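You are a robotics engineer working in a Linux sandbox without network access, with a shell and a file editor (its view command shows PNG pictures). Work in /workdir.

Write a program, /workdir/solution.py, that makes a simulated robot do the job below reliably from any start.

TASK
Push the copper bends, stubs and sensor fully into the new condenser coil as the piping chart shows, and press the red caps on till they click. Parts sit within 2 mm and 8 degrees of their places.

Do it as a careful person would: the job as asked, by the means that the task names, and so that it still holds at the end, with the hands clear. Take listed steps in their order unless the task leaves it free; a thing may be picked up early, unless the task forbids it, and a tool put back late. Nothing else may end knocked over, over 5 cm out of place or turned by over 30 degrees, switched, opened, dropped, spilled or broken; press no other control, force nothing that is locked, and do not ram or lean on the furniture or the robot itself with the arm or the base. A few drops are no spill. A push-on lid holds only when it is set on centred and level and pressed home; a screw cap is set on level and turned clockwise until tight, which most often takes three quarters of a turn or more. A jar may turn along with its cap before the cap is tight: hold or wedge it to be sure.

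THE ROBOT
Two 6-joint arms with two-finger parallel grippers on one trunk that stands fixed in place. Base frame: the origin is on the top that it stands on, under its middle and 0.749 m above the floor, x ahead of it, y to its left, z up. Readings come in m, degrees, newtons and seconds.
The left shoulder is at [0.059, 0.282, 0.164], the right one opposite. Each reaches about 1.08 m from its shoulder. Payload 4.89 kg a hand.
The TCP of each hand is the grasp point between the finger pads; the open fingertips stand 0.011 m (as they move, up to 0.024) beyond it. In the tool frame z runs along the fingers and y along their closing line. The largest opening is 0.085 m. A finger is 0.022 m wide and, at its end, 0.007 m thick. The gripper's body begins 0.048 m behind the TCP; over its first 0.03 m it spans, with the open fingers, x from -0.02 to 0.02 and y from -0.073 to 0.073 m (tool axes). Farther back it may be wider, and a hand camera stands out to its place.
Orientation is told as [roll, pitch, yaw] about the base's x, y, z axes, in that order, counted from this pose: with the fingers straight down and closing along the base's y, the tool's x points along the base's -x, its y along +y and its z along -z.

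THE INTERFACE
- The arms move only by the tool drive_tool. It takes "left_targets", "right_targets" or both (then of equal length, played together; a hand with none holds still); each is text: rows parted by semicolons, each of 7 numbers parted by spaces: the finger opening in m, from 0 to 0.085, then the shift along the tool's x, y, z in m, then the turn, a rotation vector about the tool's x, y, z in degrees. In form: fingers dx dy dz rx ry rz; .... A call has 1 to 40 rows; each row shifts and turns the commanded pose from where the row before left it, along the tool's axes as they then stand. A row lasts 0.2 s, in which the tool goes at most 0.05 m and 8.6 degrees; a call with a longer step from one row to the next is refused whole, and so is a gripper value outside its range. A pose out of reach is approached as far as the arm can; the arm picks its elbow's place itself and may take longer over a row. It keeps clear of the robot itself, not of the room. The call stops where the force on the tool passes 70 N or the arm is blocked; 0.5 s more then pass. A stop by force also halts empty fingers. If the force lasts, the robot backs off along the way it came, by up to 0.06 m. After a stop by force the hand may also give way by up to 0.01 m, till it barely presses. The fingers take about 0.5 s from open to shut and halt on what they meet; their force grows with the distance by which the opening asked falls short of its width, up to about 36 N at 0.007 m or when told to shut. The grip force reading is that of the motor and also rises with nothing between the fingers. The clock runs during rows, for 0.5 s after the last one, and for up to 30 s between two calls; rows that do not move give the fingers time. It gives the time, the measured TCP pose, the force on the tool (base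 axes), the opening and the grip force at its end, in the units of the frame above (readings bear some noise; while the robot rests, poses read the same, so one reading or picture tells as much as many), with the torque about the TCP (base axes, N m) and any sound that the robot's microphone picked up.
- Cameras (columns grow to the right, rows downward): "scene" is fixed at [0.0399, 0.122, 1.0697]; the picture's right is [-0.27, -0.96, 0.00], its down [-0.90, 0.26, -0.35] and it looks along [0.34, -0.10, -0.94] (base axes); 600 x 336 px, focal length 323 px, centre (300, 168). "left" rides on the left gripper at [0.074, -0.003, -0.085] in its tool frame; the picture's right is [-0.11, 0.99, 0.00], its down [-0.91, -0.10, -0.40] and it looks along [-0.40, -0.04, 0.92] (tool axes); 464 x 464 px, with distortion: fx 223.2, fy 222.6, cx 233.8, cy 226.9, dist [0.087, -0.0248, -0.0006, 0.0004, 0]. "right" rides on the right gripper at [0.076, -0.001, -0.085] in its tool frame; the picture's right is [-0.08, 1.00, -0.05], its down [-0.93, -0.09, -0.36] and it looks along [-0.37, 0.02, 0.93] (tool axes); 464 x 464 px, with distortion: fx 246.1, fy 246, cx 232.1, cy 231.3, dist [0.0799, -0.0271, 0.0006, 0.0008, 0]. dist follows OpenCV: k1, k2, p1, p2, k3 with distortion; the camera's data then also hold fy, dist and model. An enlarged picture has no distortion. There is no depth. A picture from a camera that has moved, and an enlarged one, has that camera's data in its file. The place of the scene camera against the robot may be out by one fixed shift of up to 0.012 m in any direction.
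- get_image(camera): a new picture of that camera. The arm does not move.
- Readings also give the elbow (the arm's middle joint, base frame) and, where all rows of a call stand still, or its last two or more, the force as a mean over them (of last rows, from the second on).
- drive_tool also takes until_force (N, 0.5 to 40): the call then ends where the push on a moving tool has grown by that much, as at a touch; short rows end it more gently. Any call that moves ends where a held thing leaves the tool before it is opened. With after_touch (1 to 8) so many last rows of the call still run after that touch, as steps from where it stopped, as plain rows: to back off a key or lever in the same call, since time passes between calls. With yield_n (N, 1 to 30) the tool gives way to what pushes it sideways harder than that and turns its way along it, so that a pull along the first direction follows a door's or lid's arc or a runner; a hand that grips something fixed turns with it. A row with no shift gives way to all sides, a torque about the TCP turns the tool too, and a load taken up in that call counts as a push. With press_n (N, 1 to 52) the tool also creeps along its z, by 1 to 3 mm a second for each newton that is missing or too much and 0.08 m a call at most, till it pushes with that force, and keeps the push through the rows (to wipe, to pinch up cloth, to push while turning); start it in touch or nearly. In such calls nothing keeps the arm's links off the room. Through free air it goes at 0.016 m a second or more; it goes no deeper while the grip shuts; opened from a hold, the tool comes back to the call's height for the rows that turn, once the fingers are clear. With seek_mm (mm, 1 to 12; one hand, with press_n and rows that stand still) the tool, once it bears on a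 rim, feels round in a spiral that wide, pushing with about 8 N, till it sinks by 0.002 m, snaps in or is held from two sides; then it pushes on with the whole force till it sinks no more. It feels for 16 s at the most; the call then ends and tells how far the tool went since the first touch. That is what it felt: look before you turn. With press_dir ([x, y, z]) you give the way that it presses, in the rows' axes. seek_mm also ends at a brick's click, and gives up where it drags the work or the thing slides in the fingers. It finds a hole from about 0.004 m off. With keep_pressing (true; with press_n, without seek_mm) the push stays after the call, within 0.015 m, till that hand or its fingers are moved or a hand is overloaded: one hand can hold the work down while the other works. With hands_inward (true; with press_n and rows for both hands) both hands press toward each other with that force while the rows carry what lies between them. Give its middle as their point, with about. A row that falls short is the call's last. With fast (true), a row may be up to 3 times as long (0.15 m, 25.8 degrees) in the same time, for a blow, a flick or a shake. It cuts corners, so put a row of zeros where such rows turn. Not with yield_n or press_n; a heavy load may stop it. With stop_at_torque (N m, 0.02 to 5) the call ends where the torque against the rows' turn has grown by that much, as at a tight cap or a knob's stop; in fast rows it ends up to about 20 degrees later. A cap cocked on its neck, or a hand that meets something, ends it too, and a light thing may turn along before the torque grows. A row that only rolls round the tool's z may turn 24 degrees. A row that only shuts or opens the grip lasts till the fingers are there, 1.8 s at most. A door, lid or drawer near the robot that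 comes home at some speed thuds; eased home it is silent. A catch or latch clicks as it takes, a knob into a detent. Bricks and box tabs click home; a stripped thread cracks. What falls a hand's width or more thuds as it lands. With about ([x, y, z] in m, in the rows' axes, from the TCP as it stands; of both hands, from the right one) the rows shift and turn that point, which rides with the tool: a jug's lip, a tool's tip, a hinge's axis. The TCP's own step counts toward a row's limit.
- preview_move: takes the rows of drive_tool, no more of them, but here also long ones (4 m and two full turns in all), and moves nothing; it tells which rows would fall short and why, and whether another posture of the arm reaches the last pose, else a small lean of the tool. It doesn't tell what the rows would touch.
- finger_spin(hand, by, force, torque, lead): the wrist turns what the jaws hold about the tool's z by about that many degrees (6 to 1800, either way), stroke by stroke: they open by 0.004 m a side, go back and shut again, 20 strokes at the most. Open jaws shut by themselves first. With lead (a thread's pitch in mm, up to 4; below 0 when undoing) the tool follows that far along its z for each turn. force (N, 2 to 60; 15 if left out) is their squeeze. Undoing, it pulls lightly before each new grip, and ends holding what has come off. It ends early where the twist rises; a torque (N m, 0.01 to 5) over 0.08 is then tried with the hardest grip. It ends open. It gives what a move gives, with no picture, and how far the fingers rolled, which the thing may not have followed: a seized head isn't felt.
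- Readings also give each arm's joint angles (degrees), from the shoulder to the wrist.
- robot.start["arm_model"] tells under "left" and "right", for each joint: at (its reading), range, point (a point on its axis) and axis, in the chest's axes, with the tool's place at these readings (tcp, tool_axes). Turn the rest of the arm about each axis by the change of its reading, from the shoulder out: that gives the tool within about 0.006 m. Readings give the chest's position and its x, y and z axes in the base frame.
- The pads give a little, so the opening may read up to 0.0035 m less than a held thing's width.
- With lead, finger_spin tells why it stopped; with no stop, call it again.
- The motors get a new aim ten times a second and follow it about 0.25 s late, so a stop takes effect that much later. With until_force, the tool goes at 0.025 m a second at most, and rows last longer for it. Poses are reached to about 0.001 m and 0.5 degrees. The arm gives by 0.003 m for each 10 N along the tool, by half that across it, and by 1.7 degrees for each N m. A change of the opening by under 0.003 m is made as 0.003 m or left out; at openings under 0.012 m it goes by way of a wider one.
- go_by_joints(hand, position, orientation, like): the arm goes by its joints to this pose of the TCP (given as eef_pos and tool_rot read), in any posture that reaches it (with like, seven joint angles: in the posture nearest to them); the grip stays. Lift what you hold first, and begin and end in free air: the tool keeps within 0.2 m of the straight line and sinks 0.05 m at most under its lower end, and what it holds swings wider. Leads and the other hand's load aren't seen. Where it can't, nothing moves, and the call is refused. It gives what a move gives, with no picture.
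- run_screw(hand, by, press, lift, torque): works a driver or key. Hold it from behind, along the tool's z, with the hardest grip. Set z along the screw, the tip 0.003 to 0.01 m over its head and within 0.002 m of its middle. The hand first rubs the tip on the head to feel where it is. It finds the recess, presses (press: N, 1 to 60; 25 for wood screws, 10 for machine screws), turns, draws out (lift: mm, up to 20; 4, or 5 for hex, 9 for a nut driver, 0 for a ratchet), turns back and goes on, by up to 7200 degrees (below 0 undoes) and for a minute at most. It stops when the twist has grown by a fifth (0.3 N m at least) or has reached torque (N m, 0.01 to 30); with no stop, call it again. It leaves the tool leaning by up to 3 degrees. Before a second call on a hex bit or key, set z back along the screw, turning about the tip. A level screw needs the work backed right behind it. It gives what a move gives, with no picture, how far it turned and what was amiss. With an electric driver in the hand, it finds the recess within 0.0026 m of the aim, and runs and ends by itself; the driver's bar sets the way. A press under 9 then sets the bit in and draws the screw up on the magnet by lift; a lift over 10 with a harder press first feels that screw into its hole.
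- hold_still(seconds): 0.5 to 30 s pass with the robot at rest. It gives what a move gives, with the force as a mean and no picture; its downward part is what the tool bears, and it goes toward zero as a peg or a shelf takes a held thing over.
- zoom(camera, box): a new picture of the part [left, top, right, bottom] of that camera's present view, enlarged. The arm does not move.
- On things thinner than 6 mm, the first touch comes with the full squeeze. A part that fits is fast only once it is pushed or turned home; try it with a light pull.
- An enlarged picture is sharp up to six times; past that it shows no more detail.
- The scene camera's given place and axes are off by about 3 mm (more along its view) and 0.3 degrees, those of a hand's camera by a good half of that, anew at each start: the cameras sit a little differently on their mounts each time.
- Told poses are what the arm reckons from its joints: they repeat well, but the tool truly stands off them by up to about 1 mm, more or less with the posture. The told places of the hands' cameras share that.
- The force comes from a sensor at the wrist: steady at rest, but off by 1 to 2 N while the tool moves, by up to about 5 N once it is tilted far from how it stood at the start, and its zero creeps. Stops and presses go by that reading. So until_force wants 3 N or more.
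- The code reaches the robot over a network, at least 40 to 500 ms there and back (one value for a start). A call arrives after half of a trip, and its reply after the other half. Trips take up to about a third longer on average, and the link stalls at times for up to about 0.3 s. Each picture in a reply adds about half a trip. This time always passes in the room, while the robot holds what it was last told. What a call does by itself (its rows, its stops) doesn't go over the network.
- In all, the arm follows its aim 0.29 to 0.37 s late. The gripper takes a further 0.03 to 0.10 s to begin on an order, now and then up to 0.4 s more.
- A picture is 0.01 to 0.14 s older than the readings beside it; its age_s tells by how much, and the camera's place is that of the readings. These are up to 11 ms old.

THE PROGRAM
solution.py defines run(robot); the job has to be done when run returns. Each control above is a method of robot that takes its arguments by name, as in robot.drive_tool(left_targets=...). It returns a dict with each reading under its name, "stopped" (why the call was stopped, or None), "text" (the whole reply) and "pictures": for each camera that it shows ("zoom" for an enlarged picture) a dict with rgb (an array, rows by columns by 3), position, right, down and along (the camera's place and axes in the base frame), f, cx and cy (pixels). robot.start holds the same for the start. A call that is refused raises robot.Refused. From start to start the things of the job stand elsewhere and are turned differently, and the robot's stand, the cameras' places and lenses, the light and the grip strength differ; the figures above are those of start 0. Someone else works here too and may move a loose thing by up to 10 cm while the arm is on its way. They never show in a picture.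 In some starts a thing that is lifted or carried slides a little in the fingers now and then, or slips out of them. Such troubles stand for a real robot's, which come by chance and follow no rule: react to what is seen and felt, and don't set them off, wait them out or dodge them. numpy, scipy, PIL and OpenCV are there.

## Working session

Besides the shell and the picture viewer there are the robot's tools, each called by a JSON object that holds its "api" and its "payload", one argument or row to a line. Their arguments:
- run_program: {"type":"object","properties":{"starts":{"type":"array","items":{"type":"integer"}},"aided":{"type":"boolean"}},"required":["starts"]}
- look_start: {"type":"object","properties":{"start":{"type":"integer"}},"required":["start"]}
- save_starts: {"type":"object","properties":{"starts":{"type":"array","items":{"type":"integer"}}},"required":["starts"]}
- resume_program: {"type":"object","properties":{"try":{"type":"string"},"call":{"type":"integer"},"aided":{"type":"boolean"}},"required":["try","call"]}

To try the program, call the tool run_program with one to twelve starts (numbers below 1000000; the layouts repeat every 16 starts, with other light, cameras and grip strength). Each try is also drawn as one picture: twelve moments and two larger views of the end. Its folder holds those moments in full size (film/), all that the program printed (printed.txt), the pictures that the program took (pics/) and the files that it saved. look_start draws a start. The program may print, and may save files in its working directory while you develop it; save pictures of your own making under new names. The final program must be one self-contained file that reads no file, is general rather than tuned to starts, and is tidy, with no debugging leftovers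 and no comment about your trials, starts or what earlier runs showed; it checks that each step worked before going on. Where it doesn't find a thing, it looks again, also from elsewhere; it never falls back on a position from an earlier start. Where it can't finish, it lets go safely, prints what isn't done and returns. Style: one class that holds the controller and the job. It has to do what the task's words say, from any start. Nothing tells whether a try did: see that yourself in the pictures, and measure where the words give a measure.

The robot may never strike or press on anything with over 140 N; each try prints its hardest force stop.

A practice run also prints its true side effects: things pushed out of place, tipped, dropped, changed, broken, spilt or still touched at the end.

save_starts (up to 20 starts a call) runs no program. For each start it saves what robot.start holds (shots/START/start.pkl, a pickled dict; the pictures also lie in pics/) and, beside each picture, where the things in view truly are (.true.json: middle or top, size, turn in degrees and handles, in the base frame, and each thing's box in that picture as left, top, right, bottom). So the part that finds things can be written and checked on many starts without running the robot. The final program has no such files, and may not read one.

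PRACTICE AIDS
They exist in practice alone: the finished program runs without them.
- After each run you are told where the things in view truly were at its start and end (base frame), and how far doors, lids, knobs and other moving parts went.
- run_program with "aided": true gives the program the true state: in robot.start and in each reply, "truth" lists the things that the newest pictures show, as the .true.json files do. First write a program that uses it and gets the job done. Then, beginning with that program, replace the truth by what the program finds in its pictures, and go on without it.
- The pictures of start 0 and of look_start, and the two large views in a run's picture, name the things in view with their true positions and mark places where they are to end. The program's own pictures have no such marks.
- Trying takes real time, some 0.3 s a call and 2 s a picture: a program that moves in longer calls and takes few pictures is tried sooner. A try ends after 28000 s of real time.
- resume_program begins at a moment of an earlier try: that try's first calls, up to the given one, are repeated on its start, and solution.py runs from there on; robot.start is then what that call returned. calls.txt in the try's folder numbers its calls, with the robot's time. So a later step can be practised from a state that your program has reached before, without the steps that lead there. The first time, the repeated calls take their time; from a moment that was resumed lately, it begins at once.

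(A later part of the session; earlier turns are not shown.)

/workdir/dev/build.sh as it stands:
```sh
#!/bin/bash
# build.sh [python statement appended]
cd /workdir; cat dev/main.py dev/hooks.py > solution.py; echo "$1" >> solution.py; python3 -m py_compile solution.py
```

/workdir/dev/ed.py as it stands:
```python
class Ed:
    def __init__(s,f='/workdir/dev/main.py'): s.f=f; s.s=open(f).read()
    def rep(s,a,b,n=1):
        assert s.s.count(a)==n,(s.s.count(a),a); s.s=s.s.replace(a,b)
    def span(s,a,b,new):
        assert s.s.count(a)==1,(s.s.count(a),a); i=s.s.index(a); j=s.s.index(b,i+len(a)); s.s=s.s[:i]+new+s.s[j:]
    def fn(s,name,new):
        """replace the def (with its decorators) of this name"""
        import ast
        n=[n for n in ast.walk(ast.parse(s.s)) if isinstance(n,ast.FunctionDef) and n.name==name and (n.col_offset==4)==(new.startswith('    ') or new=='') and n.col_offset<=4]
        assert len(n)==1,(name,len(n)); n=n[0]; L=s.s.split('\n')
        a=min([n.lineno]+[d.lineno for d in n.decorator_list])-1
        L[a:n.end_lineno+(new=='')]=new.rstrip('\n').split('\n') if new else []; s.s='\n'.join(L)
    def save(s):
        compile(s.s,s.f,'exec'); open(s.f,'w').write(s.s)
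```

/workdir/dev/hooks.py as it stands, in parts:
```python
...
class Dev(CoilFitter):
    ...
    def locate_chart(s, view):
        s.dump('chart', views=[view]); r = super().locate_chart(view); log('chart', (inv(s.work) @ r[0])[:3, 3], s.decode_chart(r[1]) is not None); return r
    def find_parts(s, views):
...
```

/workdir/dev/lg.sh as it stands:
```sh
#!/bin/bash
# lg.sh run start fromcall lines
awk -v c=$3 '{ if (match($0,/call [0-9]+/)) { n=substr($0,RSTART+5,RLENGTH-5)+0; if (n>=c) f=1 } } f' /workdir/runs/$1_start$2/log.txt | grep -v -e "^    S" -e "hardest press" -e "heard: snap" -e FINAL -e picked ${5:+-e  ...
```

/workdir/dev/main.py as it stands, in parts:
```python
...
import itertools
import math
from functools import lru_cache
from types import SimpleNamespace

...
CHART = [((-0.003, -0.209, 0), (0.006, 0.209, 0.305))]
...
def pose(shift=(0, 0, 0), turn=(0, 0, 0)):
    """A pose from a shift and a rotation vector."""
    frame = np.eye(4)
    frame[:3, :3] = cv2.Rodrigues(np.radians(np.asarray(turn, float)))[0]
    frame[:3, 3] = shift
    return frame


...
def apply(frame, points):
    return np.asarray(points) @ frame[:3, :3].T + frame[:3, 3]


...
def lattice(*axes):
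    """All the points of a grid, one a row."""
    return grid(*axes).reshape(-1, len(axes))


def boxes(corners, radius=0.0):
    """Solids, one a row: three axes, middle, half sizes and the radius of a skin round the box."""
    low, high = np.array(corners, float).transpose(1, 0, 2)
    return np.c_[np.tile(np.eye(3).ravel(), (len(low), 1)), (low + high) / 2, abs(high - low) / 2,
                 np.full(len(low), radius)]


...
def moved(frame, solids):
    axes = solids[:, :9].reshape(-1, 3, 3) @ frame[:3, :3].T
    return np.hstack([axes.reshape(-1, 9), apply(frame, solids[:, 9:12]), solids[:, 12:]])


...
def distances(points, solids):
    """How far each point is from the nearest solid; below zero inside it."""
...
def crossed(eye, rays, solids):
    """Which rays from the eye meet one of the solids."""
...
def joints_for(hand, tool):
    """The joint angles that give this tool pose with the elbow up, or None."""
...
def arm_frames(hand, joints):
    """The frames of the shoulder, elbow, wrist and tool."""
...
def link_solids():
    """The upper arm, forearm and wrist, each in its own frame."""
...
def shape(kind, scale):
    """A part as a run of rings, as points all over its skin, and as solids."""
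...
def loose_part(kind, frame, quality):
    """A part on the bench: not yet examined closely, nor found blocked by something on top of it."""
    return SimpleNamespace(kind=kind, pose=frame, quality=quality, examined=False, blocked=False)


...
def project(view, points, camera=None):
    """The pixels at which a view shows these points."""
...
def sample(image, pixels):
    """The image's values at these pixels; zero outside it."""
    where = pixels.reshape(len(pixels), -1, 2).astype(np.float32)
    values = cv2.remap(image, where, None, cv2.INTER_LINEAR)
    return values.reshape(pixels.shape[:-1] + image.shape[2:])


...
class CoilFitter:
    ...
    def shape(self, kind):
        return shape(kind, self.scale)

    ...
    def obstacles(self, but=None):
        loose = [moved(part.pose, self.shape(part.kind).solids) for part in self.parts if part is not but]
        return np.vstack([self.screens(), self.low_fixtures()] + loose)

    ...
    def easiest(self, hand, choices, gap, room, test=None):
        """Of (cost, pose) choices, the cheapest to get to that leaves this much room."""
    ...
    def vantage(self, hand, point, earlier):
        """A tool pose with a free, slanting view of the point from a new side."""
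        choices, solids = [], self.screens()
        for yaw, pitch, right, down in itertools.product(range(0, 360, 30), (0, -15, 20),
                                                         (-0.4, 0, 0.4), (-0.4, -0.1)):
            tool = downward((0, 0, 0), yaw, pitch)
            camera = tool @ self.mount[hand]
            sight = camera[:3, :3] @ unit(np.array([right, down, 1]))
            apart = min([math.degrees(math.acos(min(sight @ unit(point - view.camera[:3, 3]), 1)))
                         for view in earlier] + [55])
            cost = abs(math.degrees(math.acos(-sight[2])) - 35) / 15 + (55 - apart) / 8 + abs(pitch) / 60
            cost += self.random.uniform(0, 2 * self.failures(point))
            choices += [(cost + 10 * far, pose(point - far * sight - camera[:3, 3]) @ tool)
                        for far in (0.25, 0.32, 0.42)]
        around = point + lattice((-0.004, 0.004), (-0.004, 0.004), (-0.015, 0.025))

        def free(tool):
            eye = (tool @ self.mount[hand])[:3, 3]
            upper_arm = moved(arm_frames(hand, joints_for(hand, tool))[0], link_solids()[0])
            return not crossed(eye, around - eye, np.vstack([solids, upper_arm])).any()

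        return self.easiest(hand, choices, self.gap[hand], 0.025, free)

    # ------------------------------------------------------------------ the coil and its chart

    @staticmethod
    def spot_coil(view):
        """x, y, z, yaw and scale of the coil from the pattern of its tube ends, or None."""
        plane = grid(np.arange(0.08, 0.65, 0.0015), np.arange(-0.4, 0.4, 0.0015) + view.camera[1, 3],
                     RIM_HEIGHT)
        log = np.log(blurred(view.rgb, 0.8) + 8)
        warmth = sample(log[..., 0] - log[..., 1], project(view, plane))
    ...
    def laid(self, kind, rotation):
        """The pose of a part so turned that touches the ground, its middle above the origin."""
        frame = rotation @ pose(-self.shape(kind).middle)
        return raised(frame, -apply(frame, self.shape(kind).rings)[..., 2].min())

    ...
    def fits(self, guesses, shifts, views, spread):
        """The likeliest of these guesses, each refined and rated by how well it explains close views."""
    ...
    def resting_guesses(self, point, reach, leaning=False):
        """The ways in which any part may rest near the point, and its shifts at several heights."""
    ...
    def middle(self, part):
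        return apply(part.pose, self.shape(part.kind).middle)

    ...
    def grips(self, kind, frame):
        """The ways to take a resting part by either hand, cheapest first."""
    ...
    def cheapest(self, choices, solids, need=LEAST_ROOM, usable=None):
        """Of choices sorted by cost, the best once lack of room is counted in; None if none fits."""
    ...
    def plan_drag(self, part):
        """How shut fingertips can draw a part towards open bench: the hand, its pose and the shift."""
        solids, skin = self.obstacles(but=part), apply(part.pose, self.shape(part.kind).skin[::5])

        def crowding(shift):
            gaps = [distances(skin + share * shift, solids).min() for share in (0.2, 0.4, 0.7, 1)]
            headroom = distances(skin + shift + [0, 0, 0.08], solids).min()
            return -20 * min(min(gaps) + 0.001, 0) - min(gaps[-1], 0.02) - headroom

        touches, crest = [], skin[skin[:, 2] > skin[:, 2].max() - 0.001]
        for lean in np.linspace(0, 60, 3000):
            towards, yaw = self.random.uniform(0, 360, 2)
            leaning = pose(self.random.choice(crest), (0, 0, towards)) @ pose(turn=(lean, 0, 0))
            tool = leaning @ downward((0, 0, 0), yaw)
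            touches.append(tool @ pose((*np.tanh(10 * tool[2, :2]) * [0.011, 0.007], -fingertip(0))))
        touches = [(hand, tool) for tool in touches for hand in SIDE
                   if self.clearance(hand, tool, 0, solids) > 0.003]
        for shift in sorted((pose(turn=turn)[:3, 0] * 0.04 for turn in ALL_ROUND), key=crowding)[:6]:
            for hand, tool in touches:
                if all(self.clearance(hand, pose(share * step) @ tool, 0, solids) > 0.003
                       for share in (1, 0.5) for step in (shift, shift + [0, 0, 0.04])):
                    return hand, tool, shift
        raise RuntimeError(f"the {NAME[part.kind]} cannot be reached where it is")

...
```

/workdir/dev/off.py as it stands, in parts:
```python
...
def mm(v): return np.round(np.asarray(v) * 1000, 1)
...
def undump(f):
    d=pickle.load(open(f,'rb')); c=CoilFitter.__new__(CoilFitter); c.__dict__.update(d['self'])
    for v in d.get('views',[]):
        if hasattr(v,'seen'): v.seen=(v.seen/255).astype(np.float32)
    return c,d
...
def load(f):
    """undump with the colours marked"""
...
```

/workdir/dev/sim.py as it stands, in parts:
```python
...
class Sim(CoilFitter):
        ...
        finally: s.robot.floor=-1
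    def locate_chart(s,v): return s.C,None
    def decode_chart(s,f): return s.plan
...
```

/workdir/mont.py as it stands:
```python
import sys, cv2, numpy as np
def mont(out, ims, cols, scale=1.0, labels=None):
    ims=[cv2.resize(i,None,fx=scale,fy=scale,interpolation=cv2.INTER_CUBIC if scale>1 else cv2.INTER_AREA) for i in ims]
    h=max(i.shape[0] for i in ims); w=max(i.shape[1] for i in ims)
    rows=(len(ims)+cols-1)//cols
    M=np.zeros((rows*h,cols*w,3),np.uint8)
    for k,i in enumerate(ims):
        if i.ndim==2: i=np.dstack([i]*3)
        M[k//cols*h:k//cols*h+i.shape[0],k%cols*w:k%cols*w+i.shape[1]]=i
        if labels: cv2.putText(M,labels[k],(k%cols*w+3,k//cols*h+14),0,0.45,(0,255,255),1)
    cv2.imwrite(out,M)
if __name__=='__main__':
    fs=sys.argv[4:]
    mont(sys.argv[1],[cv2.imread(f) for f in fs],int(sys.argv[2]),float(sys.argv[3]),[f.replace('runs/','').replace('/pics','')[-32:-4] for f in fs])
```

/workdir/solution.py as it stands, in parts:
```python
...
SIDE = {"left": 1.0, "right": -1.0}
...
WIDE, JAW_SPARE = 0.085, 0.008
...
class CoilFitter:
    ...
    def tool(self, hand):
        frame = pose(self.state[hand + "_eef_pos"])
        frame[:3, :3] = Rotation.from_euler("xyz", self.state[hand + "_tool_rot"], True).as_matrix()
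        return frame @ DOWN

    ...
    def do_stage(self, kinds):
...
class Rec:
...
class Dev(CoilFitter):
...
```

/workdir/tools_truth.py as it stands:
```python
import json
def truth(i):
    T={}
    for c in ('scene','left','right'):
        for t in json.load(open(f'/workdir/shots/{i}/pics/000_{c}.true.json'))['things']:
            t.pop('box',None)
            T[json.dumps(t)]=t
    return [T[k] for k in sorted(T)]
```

```bash
cd /workdir/dev; python3 - <<'EOF'
from ed import Ed
e=Ed()
e.rep('''"""A tool pose with a free, slanting view of the point from a new side."""''','''"""A tool pose with a slanting view of the point from a new side, as little hidden as can be."""''')
e.span('''        around = point + lattice(''','''    # ------------------------------------------------------------------ the coil and its chart''','''        around = point + lattice((-0.004, 0.004), (-0.004, 0.004), (-0.015, 0.025))
        widely = point + lattice((-0.012, 0, 0.012), (-0.012, 0, 0.012), 0)

        def hidden(tool, points):
            eye = (tool @ self.mount[hand])[:3, 3]
            upper_arm = moved(arm_frames(hand, joints_for(hand, tool))[0], link_solids()[0])
            return crossed(eye, points - eye, np.vstack([solids, upper_arm])).mean()

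        for points, most in ((around, 0), (widely, 0.25), (widely, 0.7)):
            with suppress(RuntimeError):
                return self.easiest(hand, choices, self.gap[hand], 0.025,
                                    lambda tool: hidden(tool, points) <= most)
        raise RuntimeError(f"the {hand} hand gets no view of a part")

''')
e.rep('''import math
''','''import math
from contextlib import suppress
''')
e.save()
e=Ed('sim.py'); e.rep("def locate_chart(s,v): return s.C,None","def locate_chart(s,v): return moved(s.C,boxes(CHART)),None"); e.save()
e=Ed('off.py'); e.rep("    for v in d.get('views',[]):","    if c.chart is not None and c.chart.shape==(4,4): c.board=c.chart; c.chart=moved(c.chart,boxes(CHART))\n    for v in d.get('views',[]):"); e.save()
e=Ed('hooks.py'); e.rep("(inv(s.work) @ r[0])[:3, 3]","apply(inv(s.work), r[0][0, 9:12])"); e.save()
EOF
cat sim.py | sed -n 1,140p
```

```text
"""kinematic Monte-Carlo of the planner: sim.py first last [slip probability]"""
from off import *
import traceback
from multiprocessing import Pool
LAY=pickle.load(open('/workdir/dev/lay.pkl','rb')); PLANS=[o['plan'] for o in LAY.values() if o['plan']]
PS=float(sys.argv[3]) if len(sys.argv)>3 else 0
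class Refused(Exception): pass
class Bot:
    Refused=Refused
    def __init__(s,seed):
        s.start=pickle.load(open(f'/workdir/shots/{seed%56}/start.pkl','rb')); s.st=dict(s.start); s.floor=-1; s.width=0; s.slip=None; s.t=0; s.n=0
    def drive_tool(s,left_targets=None,right_targets=None,until_force=None,**kw):
        h='left' if left_targets else 'right'; stop=None; c=s.c; s.n+=1
        for r in (left_targets or right_targets).split(';'):
            r=[float(x) for x in r.split()]; assert norm(r[1:4])<=.05 and norm(r[4:])<=8.6
            s.cmd[h]=s.cmd[h]@pose(r[1:4],r[4:]); s.t+=.2
            if until_force and s.cmd[h][2,3]<s.floor: s.cmd[h][2,3]=s.floor; stop='touch'; break
            if s.slip and s.t>s.slip and c.held: s.slip=None; s.width=0; c.drop(); s.st[c.worker+'_opening']=0; stop='the held thing left the tool'; break
        T=s.cmd[h].copy(); f=max(s.floor-T[2,3],0)/.00037; T[2,3]=max(T[2,3],s.floor); s.t+=.7
        q=joints_for(h,T)
        if q is None: c.log.append('UNREACHABLE '+str([f.name for f in traceback.extract_stack()][-7:-1])); q=np.delete(s.st[h+'_joint angles'],2)
        s.st=dict(s.st,**{h+'_eef_pos':T[:3,3],h+'_tool_rot':Rotation.from_matrix((T@DOWN)[:3,:3]).as_euler('xyz',True),h+'_joint angles':np.insert(q,2,0),h+'_opening':max(r[0],s.width if h==c.worker else 0),h+'_wrist_force':[0,0,f],'stopped':stop,'t':s.t})
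        return s.st
class Sim(CoilFitter):
    def __init__(s,seed):
        b=Bot(seed); super().__init__(b); b.c=s; b.cmd={h:s.tool(h) for h in SIDE}; s.log=[]; s.rng=r=np.random.default_rng(seed); s.downs=0; s.drops=0
        L=LAY[seed%16]; W=L['work']; s.sc=float(os.environ.get('SC',L['scale']))
        s.W=W if seed<16 else pose((r.uniform(.28,.37),r.choice([r.uniform(-.16,.03),r.uniform(-.3,.05)]),r.uniform(-.012,0)),(0,0,r.uniform(-7,7)))
        s.C=L['chart'] if seed<16 and L['chart'] is not None else s.W@pose((r.uniform(.18,.205),r.uniform(-.08,.08),0),(0,0,r.uniform(-4,4)))@pose(turn=(0,30,0))
        if 'Z' in os.environ: dz=float(os.environ['Z'])-s.W[2,3]; s.W=raised(s.W,dz); s.C=raised(s.C,dz)
        s.plan=PLANS[seed%len(PLANS)]; s.L=L; s.W0=W; s.seed=seed
    def populate(s):
        s.T=[]; need=['short']*8+['tall','necked','collared','cap']*2+['sensor']
        for k,p,yaw,tilt,ft in s.L['parts']:
            if k not in need: continue
            w=apply(inv(s.W0),p); z=ft[0]-s.W0[2,3]; z=.008 if abs(w[0]-.016)<.1 and .24<abs(w[1])<.372 or abs(w[0])<.05 and abs(w[1])<.2 else 0
            st=np.eye(4) if tilt<45 else s.stances(k)[-24]
            F=s.W@inv(s.W0)@pose((*p[:2],s.W0[2,3]+z),(0,0,yaw))@st
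            if s.seed<16 or distances(apply(F,s.shape(k).skin[::5]),s.screens()).min()>.012 and norm(abs(F[:2,3])-[.06,.42])>.135 and F[0,3]>.11: s.T.append(SimpleNamespace(kind=k,pose=F)); need.remove(k)
        for k in need:
            while 1:
                F=s.W@pose((s.rng.uniform(-.15,.2),s.rng.uniform(-.42,.42),0),(0,0,s.rng.uniform(0,360)))
                if s.free(k,F)>.03: break
            s.T.append(SimpleNamespace(kind=k,pose=F))
    def free(s,k,F):
        P=s.parts; s.parts=s.T; o=s.obstacles(); s.parts=P
        return distances(apply(F,s.shape(k).skin[::5]),o).min()
    def drop(s):
        k=s.held.kind; p=s.robot.cmd[s.worker][:3,3]; r=s.rng; s.drops+=1; w=apply(inv(s.W),p)
        if abs(w[0])<.04 and abs(w[1])<.2: s.log.append('over coil')
        for i in range(10000):
            st=s.stances(k)[-24] if k!='cap' else [s.stances(k)[-24],np.eye(4),pose((0,0,.017*s.scale),(180,0,0))][r.integers(3)]
            F=pose((*(p[:2]+r.normal(0,.02+i*1e-4,2)),s.W[2,3]),(0,0,r.uniform(0,360)))@st; w=apply(inv(s.W)@F,s.shape(k).middle)
            if abs(w[0]-.016)<.1 and .245<abs(w[1])<.367: F=raised(F,.0181)
            if s.free(k,F)>0: break
        s.T.append(SimpleNamespace(kind=k,pose=F))
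    def look(s,hand,point=None,radius=0): return SimpleNamespace(camera=s.tool(hand)@s.mount[hand])
    def look_down(s,hand,point,radius=None): return s.look(hand)
    def look_at_held(s,hand): return None
    def spot_coil(s,v): return np.r_[s.W[:3,3]+[0,0,RIM_HEIGHT*s.sc],turn_of(s.W)[2],s.sc]
    def fit_coil(s,views,coil,rim=None):
        if rim and len(views)<6: s.log.append(f'calib views {len(views)}')
        return coil,np.eye(4)
    def calibrate(s,h,coil):
        s.robot.floor=coil[2]+fingertip(0)
        try: return super().calibrate(h,coil)
        finally: s.robot.floor=-1
    def locate_chart(s,v): return moved(s.C,boxes(CHART)),None
    def decode_chart(s,f): return s.plan
    def read_chart(s): super().read_chart(); s.populate()
    def find_parts(s,views):
        if len(views)<12: s.log.append(f'survey views {len(views)}')
        return [SimpleNamespace(kind=t.kind,pose=t.pose,quality=.8,examined=False,blocked=False) for t in s.T]
    def fit_resting(s,point,views):
        t=min(s.T,key=lambda t:norm(s.middle(t)-point)); return SimpleNamespace(kind=t.kind,pose=s.noisy(t.kind,t.pose,.0003,1),quality=.9)
    def noisy(s,k,F,a,b): m=s.shape(k).middle; return F@pose(m)@pose(s.rng.normal(0,a,3),s.rng.normal(0,b,3))@pose(-m)
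    def tone_of(s,v): return .1
    def fit_held(s,v): return SimpleNamespace(kind=s.held.kind,pose=s.noisy(s.held.kind,s.held.pose,.0004,1),quality=.9)
    def refine(s,k,f,*a): return f
    def edges(s,*a): return [[]]
    def pick(s,part,grip):
        s.robot.width=grip.width; s.picking=part; super().pick(part,grip)
    def set_gap(s,h,gap):
        if gap==0 and s.robot.width and not s.held:
            s.T.remove(min(s.T,key=lambda t:norm(s.middle(t)-s.middle(s.picking)))) if 0 else None
            t=min(s.T,key=lambda t:norm(s.middle(t)-s.middle(s.picking))); s.T=[x for x in s.T if x is not t]
            s.robot.slip=s.robot.t+1.5+s.rng.uniform(0,8) if s.rng.random()<PS else None
        super().set_gap(h,gap)
    def let_go(s,*a): s.robot.width=0; s.robot.slip=None; super().let_go(*a)
    def floored(s,z,f,*a):
        s.robot.floor=z
        try: return f(*a)
        finally: s.robot.floor=-1
    def insert(s,p): return s.floored(p.tool[2,3],super().insert,p)
    def travel(s,*a):
        z=s.robot.floor; s.robot.floor=-1; super().travel(*a); s.robot.floor=z
    def set_down(s,r): s.downs+=1; k=s.held.kind; s.floored(r.tool[2,3],super().set_down,r); s.T.append(SimpleNamespace(kind=k,pose=r.pose))
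    def press_home(s,h,slot): s.clicks+=slot.kind=='cap'; s.floored(s.seat(h,slot)[2,3]+HEIGHT[slot.kind]*s.scale+fingertip(0),super().press_home,h,slot)
    def plan_grip(s,part):
        t=time.process_time()
        r=super().plan_grip(part)
        if r is None: s.why(part); return None
        t=time.process_time()-t; ro=s.room(r,s.obstacles(but=part))
        if t>15: s.log.append(f'slow {part.kind} {t:.0f}s')
        if ro<.002 and s.seed<16: s.log.append(f'tight {part.kind} {mm(ro)}')
        return r
    def plan_drag(s,part):
        r=super().plan_drag(part); t=min(s.T,key=lambda t:norm(s.middle(t)-s.middle(part))); t.pose=pose(r[2])@t.pose; s.log.append('drag'); s.robot.floor=r[1][2,3]; return r
    def drag(s,part): s.floored(-1,super().drag,part)
    def why(s,part):
        so=s.obstacles(but=part); G=s.grips(part.kind,part.pose); R=np.array([s.room(g,so) for g in G])
        m=f'  grips {len(G)} with room {(R>=.001).sum()} best {mm(R.max()) if len(R) else None} near '+str([(p.kind,np.round(mm((s.middle(p)-s.middle(part))[:2])).tolist()) for p in s.parts if 0<norm(s.middle(p)-s.middle(part))<.07])
        if m not in s.log: s.log.append(m)
        pickle.dump(({k:v for k,v in vars(s).items() if k!='robot'},part),open(f'/tmp/why{s.seed}_{part.kind}.pkl','wb'))
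    def attempt(s,step,*a):
        try: step(*a); return True
        except RuntimeError as e:
            if not s.held: s.robot.width=0
            w=''
            if a and hasattr(a[0],'pose'): F=inv(s.W)@a[0].pose; w=f'{np.round(mm(apply(F,s.shape(a[0].kind).middle)))} z{np.round(F[:3,2],1)} base{np.round(mm(s.middle(a[0])[:2]))}'
            m=f'{e} {[f.name for f in traceback.extract_tb(e.__traceback__)][2:]} {w}'
            if m not in s.log: s.log.append(m)
            return False
def one(seed):
    import io,contextlib
    t=time.process_time(); c=Sim(seed)
    with contextlib.redirect_stdout(io.StringIO()):
        try: c.run()
        except Exception: c.log.insert(0,'CRASH '+traceback.format_exc()[-500:])
    return f'{seed}: home {sum(x.home for x in c.slots)} y {c.W[1,3]:.2f} t {c.robot.t:.0f} cpu {time.process_time()-t:.0f} drops {c.drops} downs {c.downs}'+''.join('\n     '+l for l in c.log[:5])
if __name__=='__main__':
    for r in Pool(2).imap_unordered(one,range(int(sys.argv[1]),int(sys.argv[2]))):
        print(r,flush=True)
        if 'CRASH' in r: break
```

```bash
cd /workdir/dev; python3 drops.py '0[12]*' | grep ':' | cut -c1-420; cat > cover.py <<'EOF'
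from off import *
from multiprocessing import Pool
c,d=undump(sys.argv[1]); c.random=np.random.default_rng(0); c.parts=[]
def one(xy):
    r=np.random.default_rng(int(abs(xy[0]*1e4+xy[1]*1e6)))
    for _ in range(6):
        part=loose_part('short',c.work@pose((*xy,0))@c.laid('short',pose(turn=(0,0,r.uniform(0,360)))@pose(turn=(90,0,0))),1)
        if distances(apply(part.pose,c.shape('short').skin[::5]),c.obstacles()).min()>-.003: break
    else: return ' '
    p=c.middle(part)
    if sum(sample(v.seen,project(v,p[None]))[0]>.5 for v in d['views'])<1: return 's'
    h='left' if p[1]>0 else 'right'
    try: c.vantage(h,p,[])
    except RuntimeError: return 'v'
    if c.cheapest(c.grips('short',part.pose),c.obstacles()): return '.'
    try: c.plan_drag(part); return 'd'
    except RuntimeError: return 'X'
if __name__=='__main__':
    ys=np.arange(.5,-.5,-.02); P=Pool(2); print(apply(inv(c.work),c.board[:3,3]))
    for x in np.arange(.36,.13,-.02): print('%.2f'%x,''.join(P.map(one,[(x,y) for y in ys])),flush=True)
EOF
time python3 cover.py ../runs/021_start69/024_survey.pkl
```

```text
014_start17 short: [ 169 -266] t90 d184
014_start18 short: [ 162 -194] t90 d60 | short: [ 173 -104] t90 d300
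014_start20 short: [-85 247] t0 d62,[-142  104] t90 d100 | tall: [ -10 -219] t109 d100 | necked: [165 -64] t? d407
014_start21 short: [ 211 -369] t90 d32 | short: [ 182 -149] t90 d222 | short: [ 169 -100] t90 d303 | short: [159  68] t90 d473
014_start23 tall: [136 145] t90 d185 | tall: [125  53] t90 d459
014_start26 short: [ 147 -147] t90 d94 | necked: [  93 -162] t90 d273
014_start27 tall: [142 -15] t90 d334 | tall: [ 248 -422] t90 d36
015_start14 necked z116:  | collared z124: [-83 106] t86 d27 | cap z90:  | cap z178: [-60 573] t? d611,[122 -10] t0 d3,[-56 608] t? d643 | cap z179: [ 169 -113] t87 d93,[-100  457] t? d538
015_start16 short z184: [ 76 138] t90 d108 | tall z163: [ 76 270] t0 d1 | cap z152: [-212  -14] t88 d148 | cap z171: [ 150 -139] t0 d0 | cap z116: [ 99 -66] t89 d73
015_start20 tall z165: [98 19] t90 d237 | necked z114: [ -40 -445] t90 d36 | necked: [ 202 -387] t? d13 | sensor z206: [127 -67] t90 d16 | cap z145: [ 107 -119] t87 d14 | cap z142: [72  0] t87 d104 | cap: 
015_start21 short: [ 352 -326] t90 d151 | tall z168: [132 353] t111 d105 | necked z116: [-91 -94] t90 d30 | collared: [  82 -228] t86 d417
015_start26 short z109: [-43 422] t0 d36 | sensor z111: [ -1 611] t? d528 | cap z166: [ -69 -118] t0 d5 | cap z219: [ -64 -132] t90 d25
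015_start27 short z107: [210 437] t90 d118 | short: [ 224 -319] t90 d223 | tall z172: [ 65 -40] t79 d184 | necked z113: [-134 -373] t90 d48,[-55 593] t? d993 | sensor z180: [-51 579] t? d646
016_start19 short z118: [ 74 445] t90 d70 | tall z165: [89  3] t90 d243 | collared z154: [-172 -168] t86 d101 | necked z246:  | cap z87: [-120 -176] t? d73 | cap z147: [-82  91] t? d174
016_start21 necked: [-86 -90] t90 d33 | collared z135: [-97 208] t86 d54 | sensor z112:  | cap z91: [ 163 -217] t90 d177
016_start24 short z224: [295 294] t90 d277 | tall z150: [ 64 278] t0 d1 | necked z165: [105  -1] t0 d1 | collared: [  69 -178] t86 d22 | cap z182: [119  11] t0 d1 | cap z89: [128 130] t0 d119
016_start25 tall z218: [ 122 -112] t0 d1 | collared z122: [90 79] t87 d69 | sensor z217: [115 -31] t90 d3 | cap z209: [ 68 -73] t180 d74 | cap z89: 
016_start28 short z187: [ 52 509] t90 d187 | short: [-108  -99] t90 d636 | tall: [108 147] t90 d172 | collared z121: [-102  170] t86 d29 | sensor z87: [118 196] t90 d68 | cap z87: [126 -83] t89 d57
016_start29 short z237: [361 404] t90 d177 | collared z253: [ 220 -428] t86 d29 | sensor z112: 
017_start32 necked: [-187 -126] t90 d227
017_start35 short: [ 145 -351] t90 d115 | short: [-112   95] t90 d55 | tall: [119 -37] t0 d276
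018_start47 tall: [-22 416] t90 d130 | necked: [-116  223] t90 d36
021_start68 short:  | short: [-141  251] t90 d331,[162   9] t90 d92
021_start69 short: [167  35] t90 d269
[ 0.2046 -0.0796  0.    ]
0.36    XXddddddd..dd.ddXXXXXssssssssssssssddddd.d...dd
0.34     Xddd.ddddd.dddddXXXXssssssssssssssd.d.........
0.32      dd...d.....d.dddXXsssssssssssssssdd..........
0.30       ddd.........dddXsssssssssssssssssdd.........
0.28       .d.........dddXssssssssssssssssssd.d........
0.26       ............ddssssssssssssssssssss..........
0.24      .............ddssssssssssssssssssssd.........
0.22     ..............                      d.........
0.20    dd.............                      ..........
0.18    d..............................................
0.16     d.............................................
0.14     ..............................................
real	2m24.397s
user	4m22.343s
sys	0m0.124s
```

```bash
cd /workdir/dev; awk '$1>=385 && $1<=425' ../runs/020_start69/calls.txt | tr '\n' ';'; echo; python3 - <<'EOF'
import pickle,base64,zlib
from off import *
d=pickle.load(open('../runs/021_start69/007_survey.pkl','rb'))['self']; d.pop('state')
c,dc=undump('../runs/021_start69/006_chart.pkl'); d['chart']=c.locate_chart(dc['views'][0])[0]
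blob=base64.b64encode(zlib.compress(pickle.dumps(d))).decode()
open('resume_tail.py','w').write(f'''
def run(robot):
    import base64, zlib
    d = Dev.__new__(Dev); d.__dict__.update(pickle.loads(zlib.decompress(base64.b64decode("{blob}"))))
    d.robot = Rec(robot); d.state = d.robot.hold_still(seconds=0.5)
    d.aim = {{h: d.tool(h) for h in SIDE}}; d.gap = {{h: round(min(d.state[h + "_opening"], WIDE), 3) for h in SIDE}}
    for s in d.slots: s.filled = s.home = s.kind == "short" and s.label != "front 4-back 4"
    try: d.do_stage(("short",))
    except KeyError: pass
    print(sum(s.home for s in d.slots)); raise KeyError
''')
EOF
./build.sh "MAXT=2500; MAXSET=7"; cat resume_tail.py >> ../solution.py
```

```text
385 709.6 s get_image;386 725.7 s drive_tool;387 725.8 s zoom;388 728.4 s drive_tool;389 728.5 s zoom;390 737.4 s drive_tool;391 737.5 s zoom;392 748.2 s drive_tool;393 748.3 s get_image;394 750.2 s drive_tool;395 750.3 s get_image;396 752.2 s drive_tool;397 752.2 s get_image;398 754.1 s drive_tool;399 754.1 s get_image;400 756.1 s drive_tool;401 756.2 s get_image;402 758.2 s drive_tool;403 758.3 s get_image;404 761.8 s drive_tool;405 761.8 s get_image;406 763.7 s drive_tool;407 763.8 s get_image;408 765.8 s drive_tool;409 765.9 s get_image;410 768.0 s drive_tool;411 768.0 s get_image;412 769.9 s drive_tool;413 769.9 s get_image;414 772.0 s drive_tool;415 772.1 s get_image;416 787.8 s drive_tool;417 787.8 s zoom;418 790.4 s drive_tool;419 790.4 s zoom;420 793.8 s drive_tool;421 793.9 s zoom;422 797.2 s drive_tool;423 797.3 s zoom;424 805.2 s drive_tool;425 805.3 s zoom;
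```

{"api": "resume_program", "payload": {
  "try": "020_start69",
  "call": 420,
  "aided": true
}}

```text
start 69: the program crashed; ended at 1395 s after 250 calls; force stops 1, the hardest at 70 N; side effects: none; picture: runs/022_start69/film.png
truly, at the start (base frame, m): short return bend middle [0.461, 0.008, 0.019], turned -64.0 degrees; short return bend middle [0.358, 0.323, 0.019], turned -152.0 degrees; short return bend middle [0.188, -0.043, 0.019], turned 149.0 degrees; short return bend middle [0.45, -0.103, 0.019], turned 99.0 degrees; short return bend middle [0.406, -0.178, 0.019], turned -131.0 degrees; short return bend middle [0.46, -0.357, 0.019], turned -128.0 degrees; short return bend middle [0.222, -0.145, 0.006], turned -69.0 degrees; short return bend middle [0.178, -0.323, 0.019], turned 78.0 degrees; tall crossover bend middle [0.37, 0.217, 0.035], turned -92.0 degrees; collared gas stub middle [0.276, 0.072, 0.033], turned 10.0 degrees; tall crossover bend middle [0.341, -0.387, 0.035], turned -94.0 degrees; necked liquid stub middle [0.216, -0.219, 0.022], turned 82.0 degrees; collared gas stub middle [0.289, -0.527, 0.025], turned 110.0 degrees; blue coil sensor middle [0.208, 0.051, 0.021], turned 31.0 degrees; red dust cap middle [0.252, -0.033, 0.009], turned 0.0 degrees; red dust cap middle [0.259, -0.314, 0.009], turned 152.0 degrees
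truly, at the end (base frame, m): short return bend middle [0.319, 0.073, 0.105], turned -33.0 degrees; short return bend middle [0.304, 0.035, 0.105], turned -93.0 degrees; short return bend middle [0.302, -0.269, 0.105], turned 147.0 degrees; short return bend middle [0.307, -0.176, 0.105], turned 147.0 degrees; short return bend middle [0.318, -0.231, 0.105], turned -93.0 degrees; short return bend middle [0.507, -0.388, 0.007], turned -1.0 degrees; short return bend middle [0.312, -0.067, 0.105], turned -153.0 degrees; short return bend middle [0.309, -0.129, 0.105], turned 27.0 degrees; tall crossover bend middle [0.37, 0.217, 0.035], turned -92.0 degrees; necked liquid stub middle [0.239, 0.282, 0.022], turned 9.0 degrees; collared gas stub middle [0.276, 0.072, 0.033], turned 10.0 degrees; tall crossover bend middle [0.341, -0.387, 0.035], turned -94.0 degrees; necked liquid stub middle [0.216, -0.219, 0.022], turned 82.0 degrees; collared gas stub middle [0.289, -0.527, 0.025], turned 110.0 degrees; red dust cap middle [0.259, -0.314, 0.009], turned 152.0 degrees; piping chart middle [0.585, -0.189, 0.123], turned -92.0 degrees
7
Traceback (most recent call last):
  File "solution.py", line 1948, in run
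    print(sum(s.home for s in d.slots)); raise KeyError
                                         ^^^^^^^^^^^^^^
KeyError
```

```bash
cd /workdir/dev; ./lg.sh 022 69 0 70; ls ../runs/022_start69/*.pkl | head -8
```

```text
survey 8 call 25 cpu 14.5
HANDLE short [ 504.1 -380.8 13.7] call 25 t 822.0 cpu 16
 fit 9 2 q 0.93 short at [ 506.7 -386.7 6.1] tilt 92.5 ERR [-0.3 1.3 -0.9] truetilt 95 dyaw 1.3
 fit 10 3 q 0.94 short at [ 506.6 -386.7 6. ] tilt 92.5 ERR [-0.4 1.3 -1. ] truetilt 95 dyaw 1.4
SETBACK the short bend cannot be reached where it is call 31 t 849.5 ['drag', 'plan_drag', 'plan_drag']
HANDLE short [ 506.6 -386.7 6. ] call 32 t 863.5 cpu 33
 fit 12 2 q 0.90 short at [ 506.8 -386.6 6.8] tilt 93.9 ERR [-0.2 1.4 -0.2] truetilt 95 dyaw 1.1
 fit 13 3 q 0.91 short at [ 506.8 -386.6 6.8] tilt 93.9 ERR [-0.2 1.4 -0.2] truetilt 95 dyaw 1.4
SETBACK the short bend cannot be reached where it is call 39 t 882.9 ['drag', 'plan_drag', 'plan_drag']
HANDLE short [ 506.8 -386.6 6.8] call 40 t 897.5 cpu 47
 fit 15 2 q 0.92 short at [ 506.8 -386.8 6.9] tilt 92.5 ERR [-0.2 1.2 -0.1] truetilt 95 dyaw 1.5
 fit 16 3 q 0.93 short at [ 506.8 -386.9 7.5] tilt 94.8 ERR [-0.2 1.1 0.5] truetilt 95 dyaw 1.4
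SETBACK the short bend cannot be reached where it is call 47 t 922.1 ['drag', 'plan_drag', 'plan_drag']
survey 18 call 72 cpu 9.6
HANDLE short [282.4 373.1 18. ] call 72 t 962.6 cpu 75
 fit 19 2 q 0.54 necked at [282.1 377.3 6.6] tilt 93.5
 fit 20 3 q 0.53 necked at [282.1 377.3 6.5] tilt 90.3
survey 21 call 102 cpu 11.3
HANDLE necked [238.4 281.4 21.8] call 102 t 1019.5 cpu 97
 fit 22 2 q 0.78 necked at [238.3 281.8 22.1] tilt 0.5 ERR [-0.7 -0.2 0.1] truetilt 0
HANDLE tall [369.5 217. 34.1] call 106 t 1036.8 cpu 98
 fit 23 2 q 0.79 tall at [369.9 216.9 34.2] tilt 0.3 ERR [-0.1 -0.1 -0.8] truetilt 0 dyaw -0.3
HANDLE collared [275.5 71.1 32.8] call 110 t 1043.8 cpu 104
 fit 24 2 q 0.74 collared at [275.7 72.1 32.3] tilt 0.8 ERR [-0.3 0.1 -0.7] truetilt 1
HANDLE sensor [208.1 50.8 20.6] call 114 t 1055.8 cpu 110
 fit 25 2 q 0.86 sensor at [208.2 51.5 20.8] tilt 0.2 ERR [ 0.2 0.5 -0.2] truetilt 0
HANDLE necked [ 216.1 -219.9 21.8] call 118 t 1065.9 cpu 111
 fit 26 2 q 0.91 necked at [ 216.3 -219.2 22. ] tilt 0.4 ERR [ 0.3 -0.2 0. ] truetilt 0
HANDLE tall [ 341.6 -386.7 34.1] call 122 t 1074.3 cpu 112
 fit 27 2 q 0.81 tall at [ 341. -386.8 33.9] tilt 0.3 ERR [-0. 0.2 -1.1] truetilt 0 dyaw 0.5
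HANDLE cap [252. -32.5 8.8] call 126 t 1079.8 cpu 117
 fit 28 2 q 0.87 cap at [251.8 -32.7 8.5] tilt 1.0 ERR [-0.2 0.3 -0.5] truetilt 0
HANDLE cap [ 259.4 -313.5 12.8] call 131 t 1095.9 cpu 118
 fit 29 2 q 0.84 cap at [ 259.5 -313.8 8.7] tilt 0.8 ERR [ 0.5 0.2 -0.3] truetilt 0
HANDLE short [282.4 373.1 18. ] call 135 t 1103.6 cpu 119
 fit 30 2 q 0.55 necked at [280.9 374.6 13.3] tilt 66.7
 fit 31 3 q 0.52 necked at [282.7 373.6 6.8] tilt 90.5
HANDLE necked [205.5 -86.9 5.7] call 141 t 1118.2 cpu 129
 fit 32 2 q 0.40 short at [207.7 -92.6 13.2] tilt 134.0
 fit 33 3 q 0.28 necked at [209.1 -86.7 4.8] tilt 85.1
SETBACK what looked like a necked stub is none on a closer look call 147 t 1139.5 ['examine']
HANDLE collared [ 289.6 -527.4 24.8] call 149 t 1151.1 cpu 140
 fit 35 2 q 0.92 collared at [ 289.3 -527.5 24.6] tilt 0.2 ERR [ 0.3 -0.5 -0.4] truetilt 0
HANDLE necked [285.8 455. 5.7] call 153 t 1158.0 cpu 141
 fit 36 2 q 0.27 necked at [285.4 478.9 6. ] tilt 91.8
 fit 37 3 q 0.27 necked at [287.6 479.6 5.6] tilt 91.0
SETBACK the necked stub is gone on a closer look call 159 t 1171.4 ['examine']
survey 39 call 185 cpu 13.1
HANDLE necked [238.8 281.4 21.8] call 185 t 1212.1 cpu 165
 fit 40 2 q 0.79 necked at [238.2 281.7 22.2] tilt 0.3 ERR [-0.8 -0.3 0.2] truetilt 0
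HANDLE tall [370. 217.9 34.1] call 189 t 1230.5 cpu 166
 fit 41 2 q 0.80 tall at [370.1 216.9 34.5] tilt 0.1 ERR [ 0.1 -0.1 -0.5] truetilt 0 dyaw -0.5
HANDLE collared [276.4 72.1 32.8] call 193 t 1236.2 cpu 170
 fit 42 2 q 0.70 necked at [274.6 71.4 36.6] tilt 176.6
HANDLE sensor [208. 50.8 20.6] call 197 t 1247.6 cpu 176
 fit 43 2 q 0.86 sensor at [208. 51.6 20.8] tilt 0.4 ERR [ 0. 0.6 -0.2] truetilt 0
HANDLE necked [ 216.3 -218.3 25.8] call 201 t 1257.6 cpu 177
 fit 44 2 q 0.93 necked at [ 216.5 -219.2 21.5] tilt 0.0 ERR [ 0.5 -0.2 -0.5] truetilt 0
HANDLE tall [ 341.6 -386.7 34.1] call 205 t 1266.3 cpu 178
 fit 45 2 q 0.82 tall at [ 341. -386.9 33.3] tilt 0.2 ERR [ 0. 0.1 -1.7] truetilt 0 dyaw 0.4
HANDLE cap [251.5 -32.9 12.8] call 209 t 1271.8 cpu 183
 fit 46 2 q 0.88 cap at [251.8 -32.8 8.9] tilt 0.8 ERR [-0.2 0.2 -0.1] truetilt 0
HANDLE cap [ 255.6 -311.8 16.3] call 214 t 1288.3 cpu 184
 fit 47 2 q 0.84 cap at [ 259.5 -313.9 8.7] tilt 0.6
HANDLE collared [ 289.2 -527.4 24.8] call 218 t 1297.8 cpu 188
 fit 48 2 q 0.94 collared at [ 289.4 -527.2 24. ] tilt 0.2 ERR [ 0.4 -0.2 -1. ] truetilt 0
HANDLE cap [283.4 368.4 8.8] call 222 t 1304.9 cpu 189
 fit 49 2 q 0.54 necked at [281.8 376.5 5. ] tilt 97.5
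 fit 50 3 q 0.54 necked at [281.9 373.9 6.5] tilt 93.1
HANDLE necked [285.4 425.4 21.8] call 228 t 1319.6 cpu 199
../runs/022_start69/008_survey.pkl
../runs/022_start69/009_fit.pkl
../runs/022_start69/010_fit.pkl
../runs/022_start69/011_setback.pkl
../runs/022_start69/012_fit.pkl
../runs/022_start69/013_fit.pkl
../runs/022_start69/014_setback.pkl
../runs/022_start69/015_fit.pkl
```

```bash
cd /workdir/dev; python3 - <<'EOF'
from ed import Ed
e=Ed()
e.rep('''        touches, crest = [], skin[skin[:, 2] > skin[:, 2].max() - 0.001]
''','''        offsets = skin - skin[:, None]
        overtopped = ((norm(offsets[..., :2], axis=2) < 0.01) & (offsets[..., 2] > 0.001)).any(1)
        touches, crest = [], skin[~overtopped]
''')
e.save()
from off import *
c,d=undump('../runs/022_start69/011_setback.pkl'); c.random=np.random.default_rng(0)
part=min(c.parts,key=lambda p:norm(c.middle(p)-[.506,-.386,0]))
t=time.time(); h,tool,sh=c.plan_drag(part); print(h,tool,sh,time.time()-t)
for f in ('022_start69/042_fit','022_start69/024_fit','018_start53/036_fit'):
    c,d=load(f'../runs/{f}.pkl')
    F=c.fits(*c.resting_guesses(d['point'],.03),d['views'],(0.005,0.005,0.002,5,5,15))
    print([(r.kind,round(float(r.quality),2),round(r.pose[2,2],2).item(),mm(c.middle(r))[2].item()) for r in sorted(F,key=lambda r:-r.quality)[:6]])
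EOF
python3 show.py 22:69:42 22:69:19 22:69:9
```

```text
right [[-0.9704 -0.2416 -0.0019  0.489 ]
 [-0.2416  0.9704  0.0009 -0.3697]
 [ 0.0016  0.0014 -1.      0.0359]
 [ 0.      0.      0.      1.    ]] [-0.   -0.04  0.  ] 2.5558271408081055
[('collared', 0.74, 1.0, 32.7), ('necked', 0.7, -1.0, 36.6), ('collared', 0.67, 1.0, 31.2), ('collared', 0.61, 1.0, 28.1), ('collared', 0.58, 1.0, 38.0), ('necked', 0.58, -1.0, 30.1)]
[('collared', 0.74, 1.0, 32.3), ('collared', 0.73, 1.0, 31.8), ('necked', 0.64, -1.0, 36.3), ('necked', 0.64, -1.0, 31.6), ('collared', 0.58, -1.0, 33.1), ('collared', 0.58, 1.0, 27.8)]
[('collared', 0.77, 1.0, 33.5), ('necked', 0.68, -1.0, 35.8), ('collared', 0.68, 1.0, 31.0), ('necked', 0.59, -1.0, 30.3), ('collared', 0.59, 1.0, 38.3), ('collared', 0.57, -1.0, 31.9)]
```

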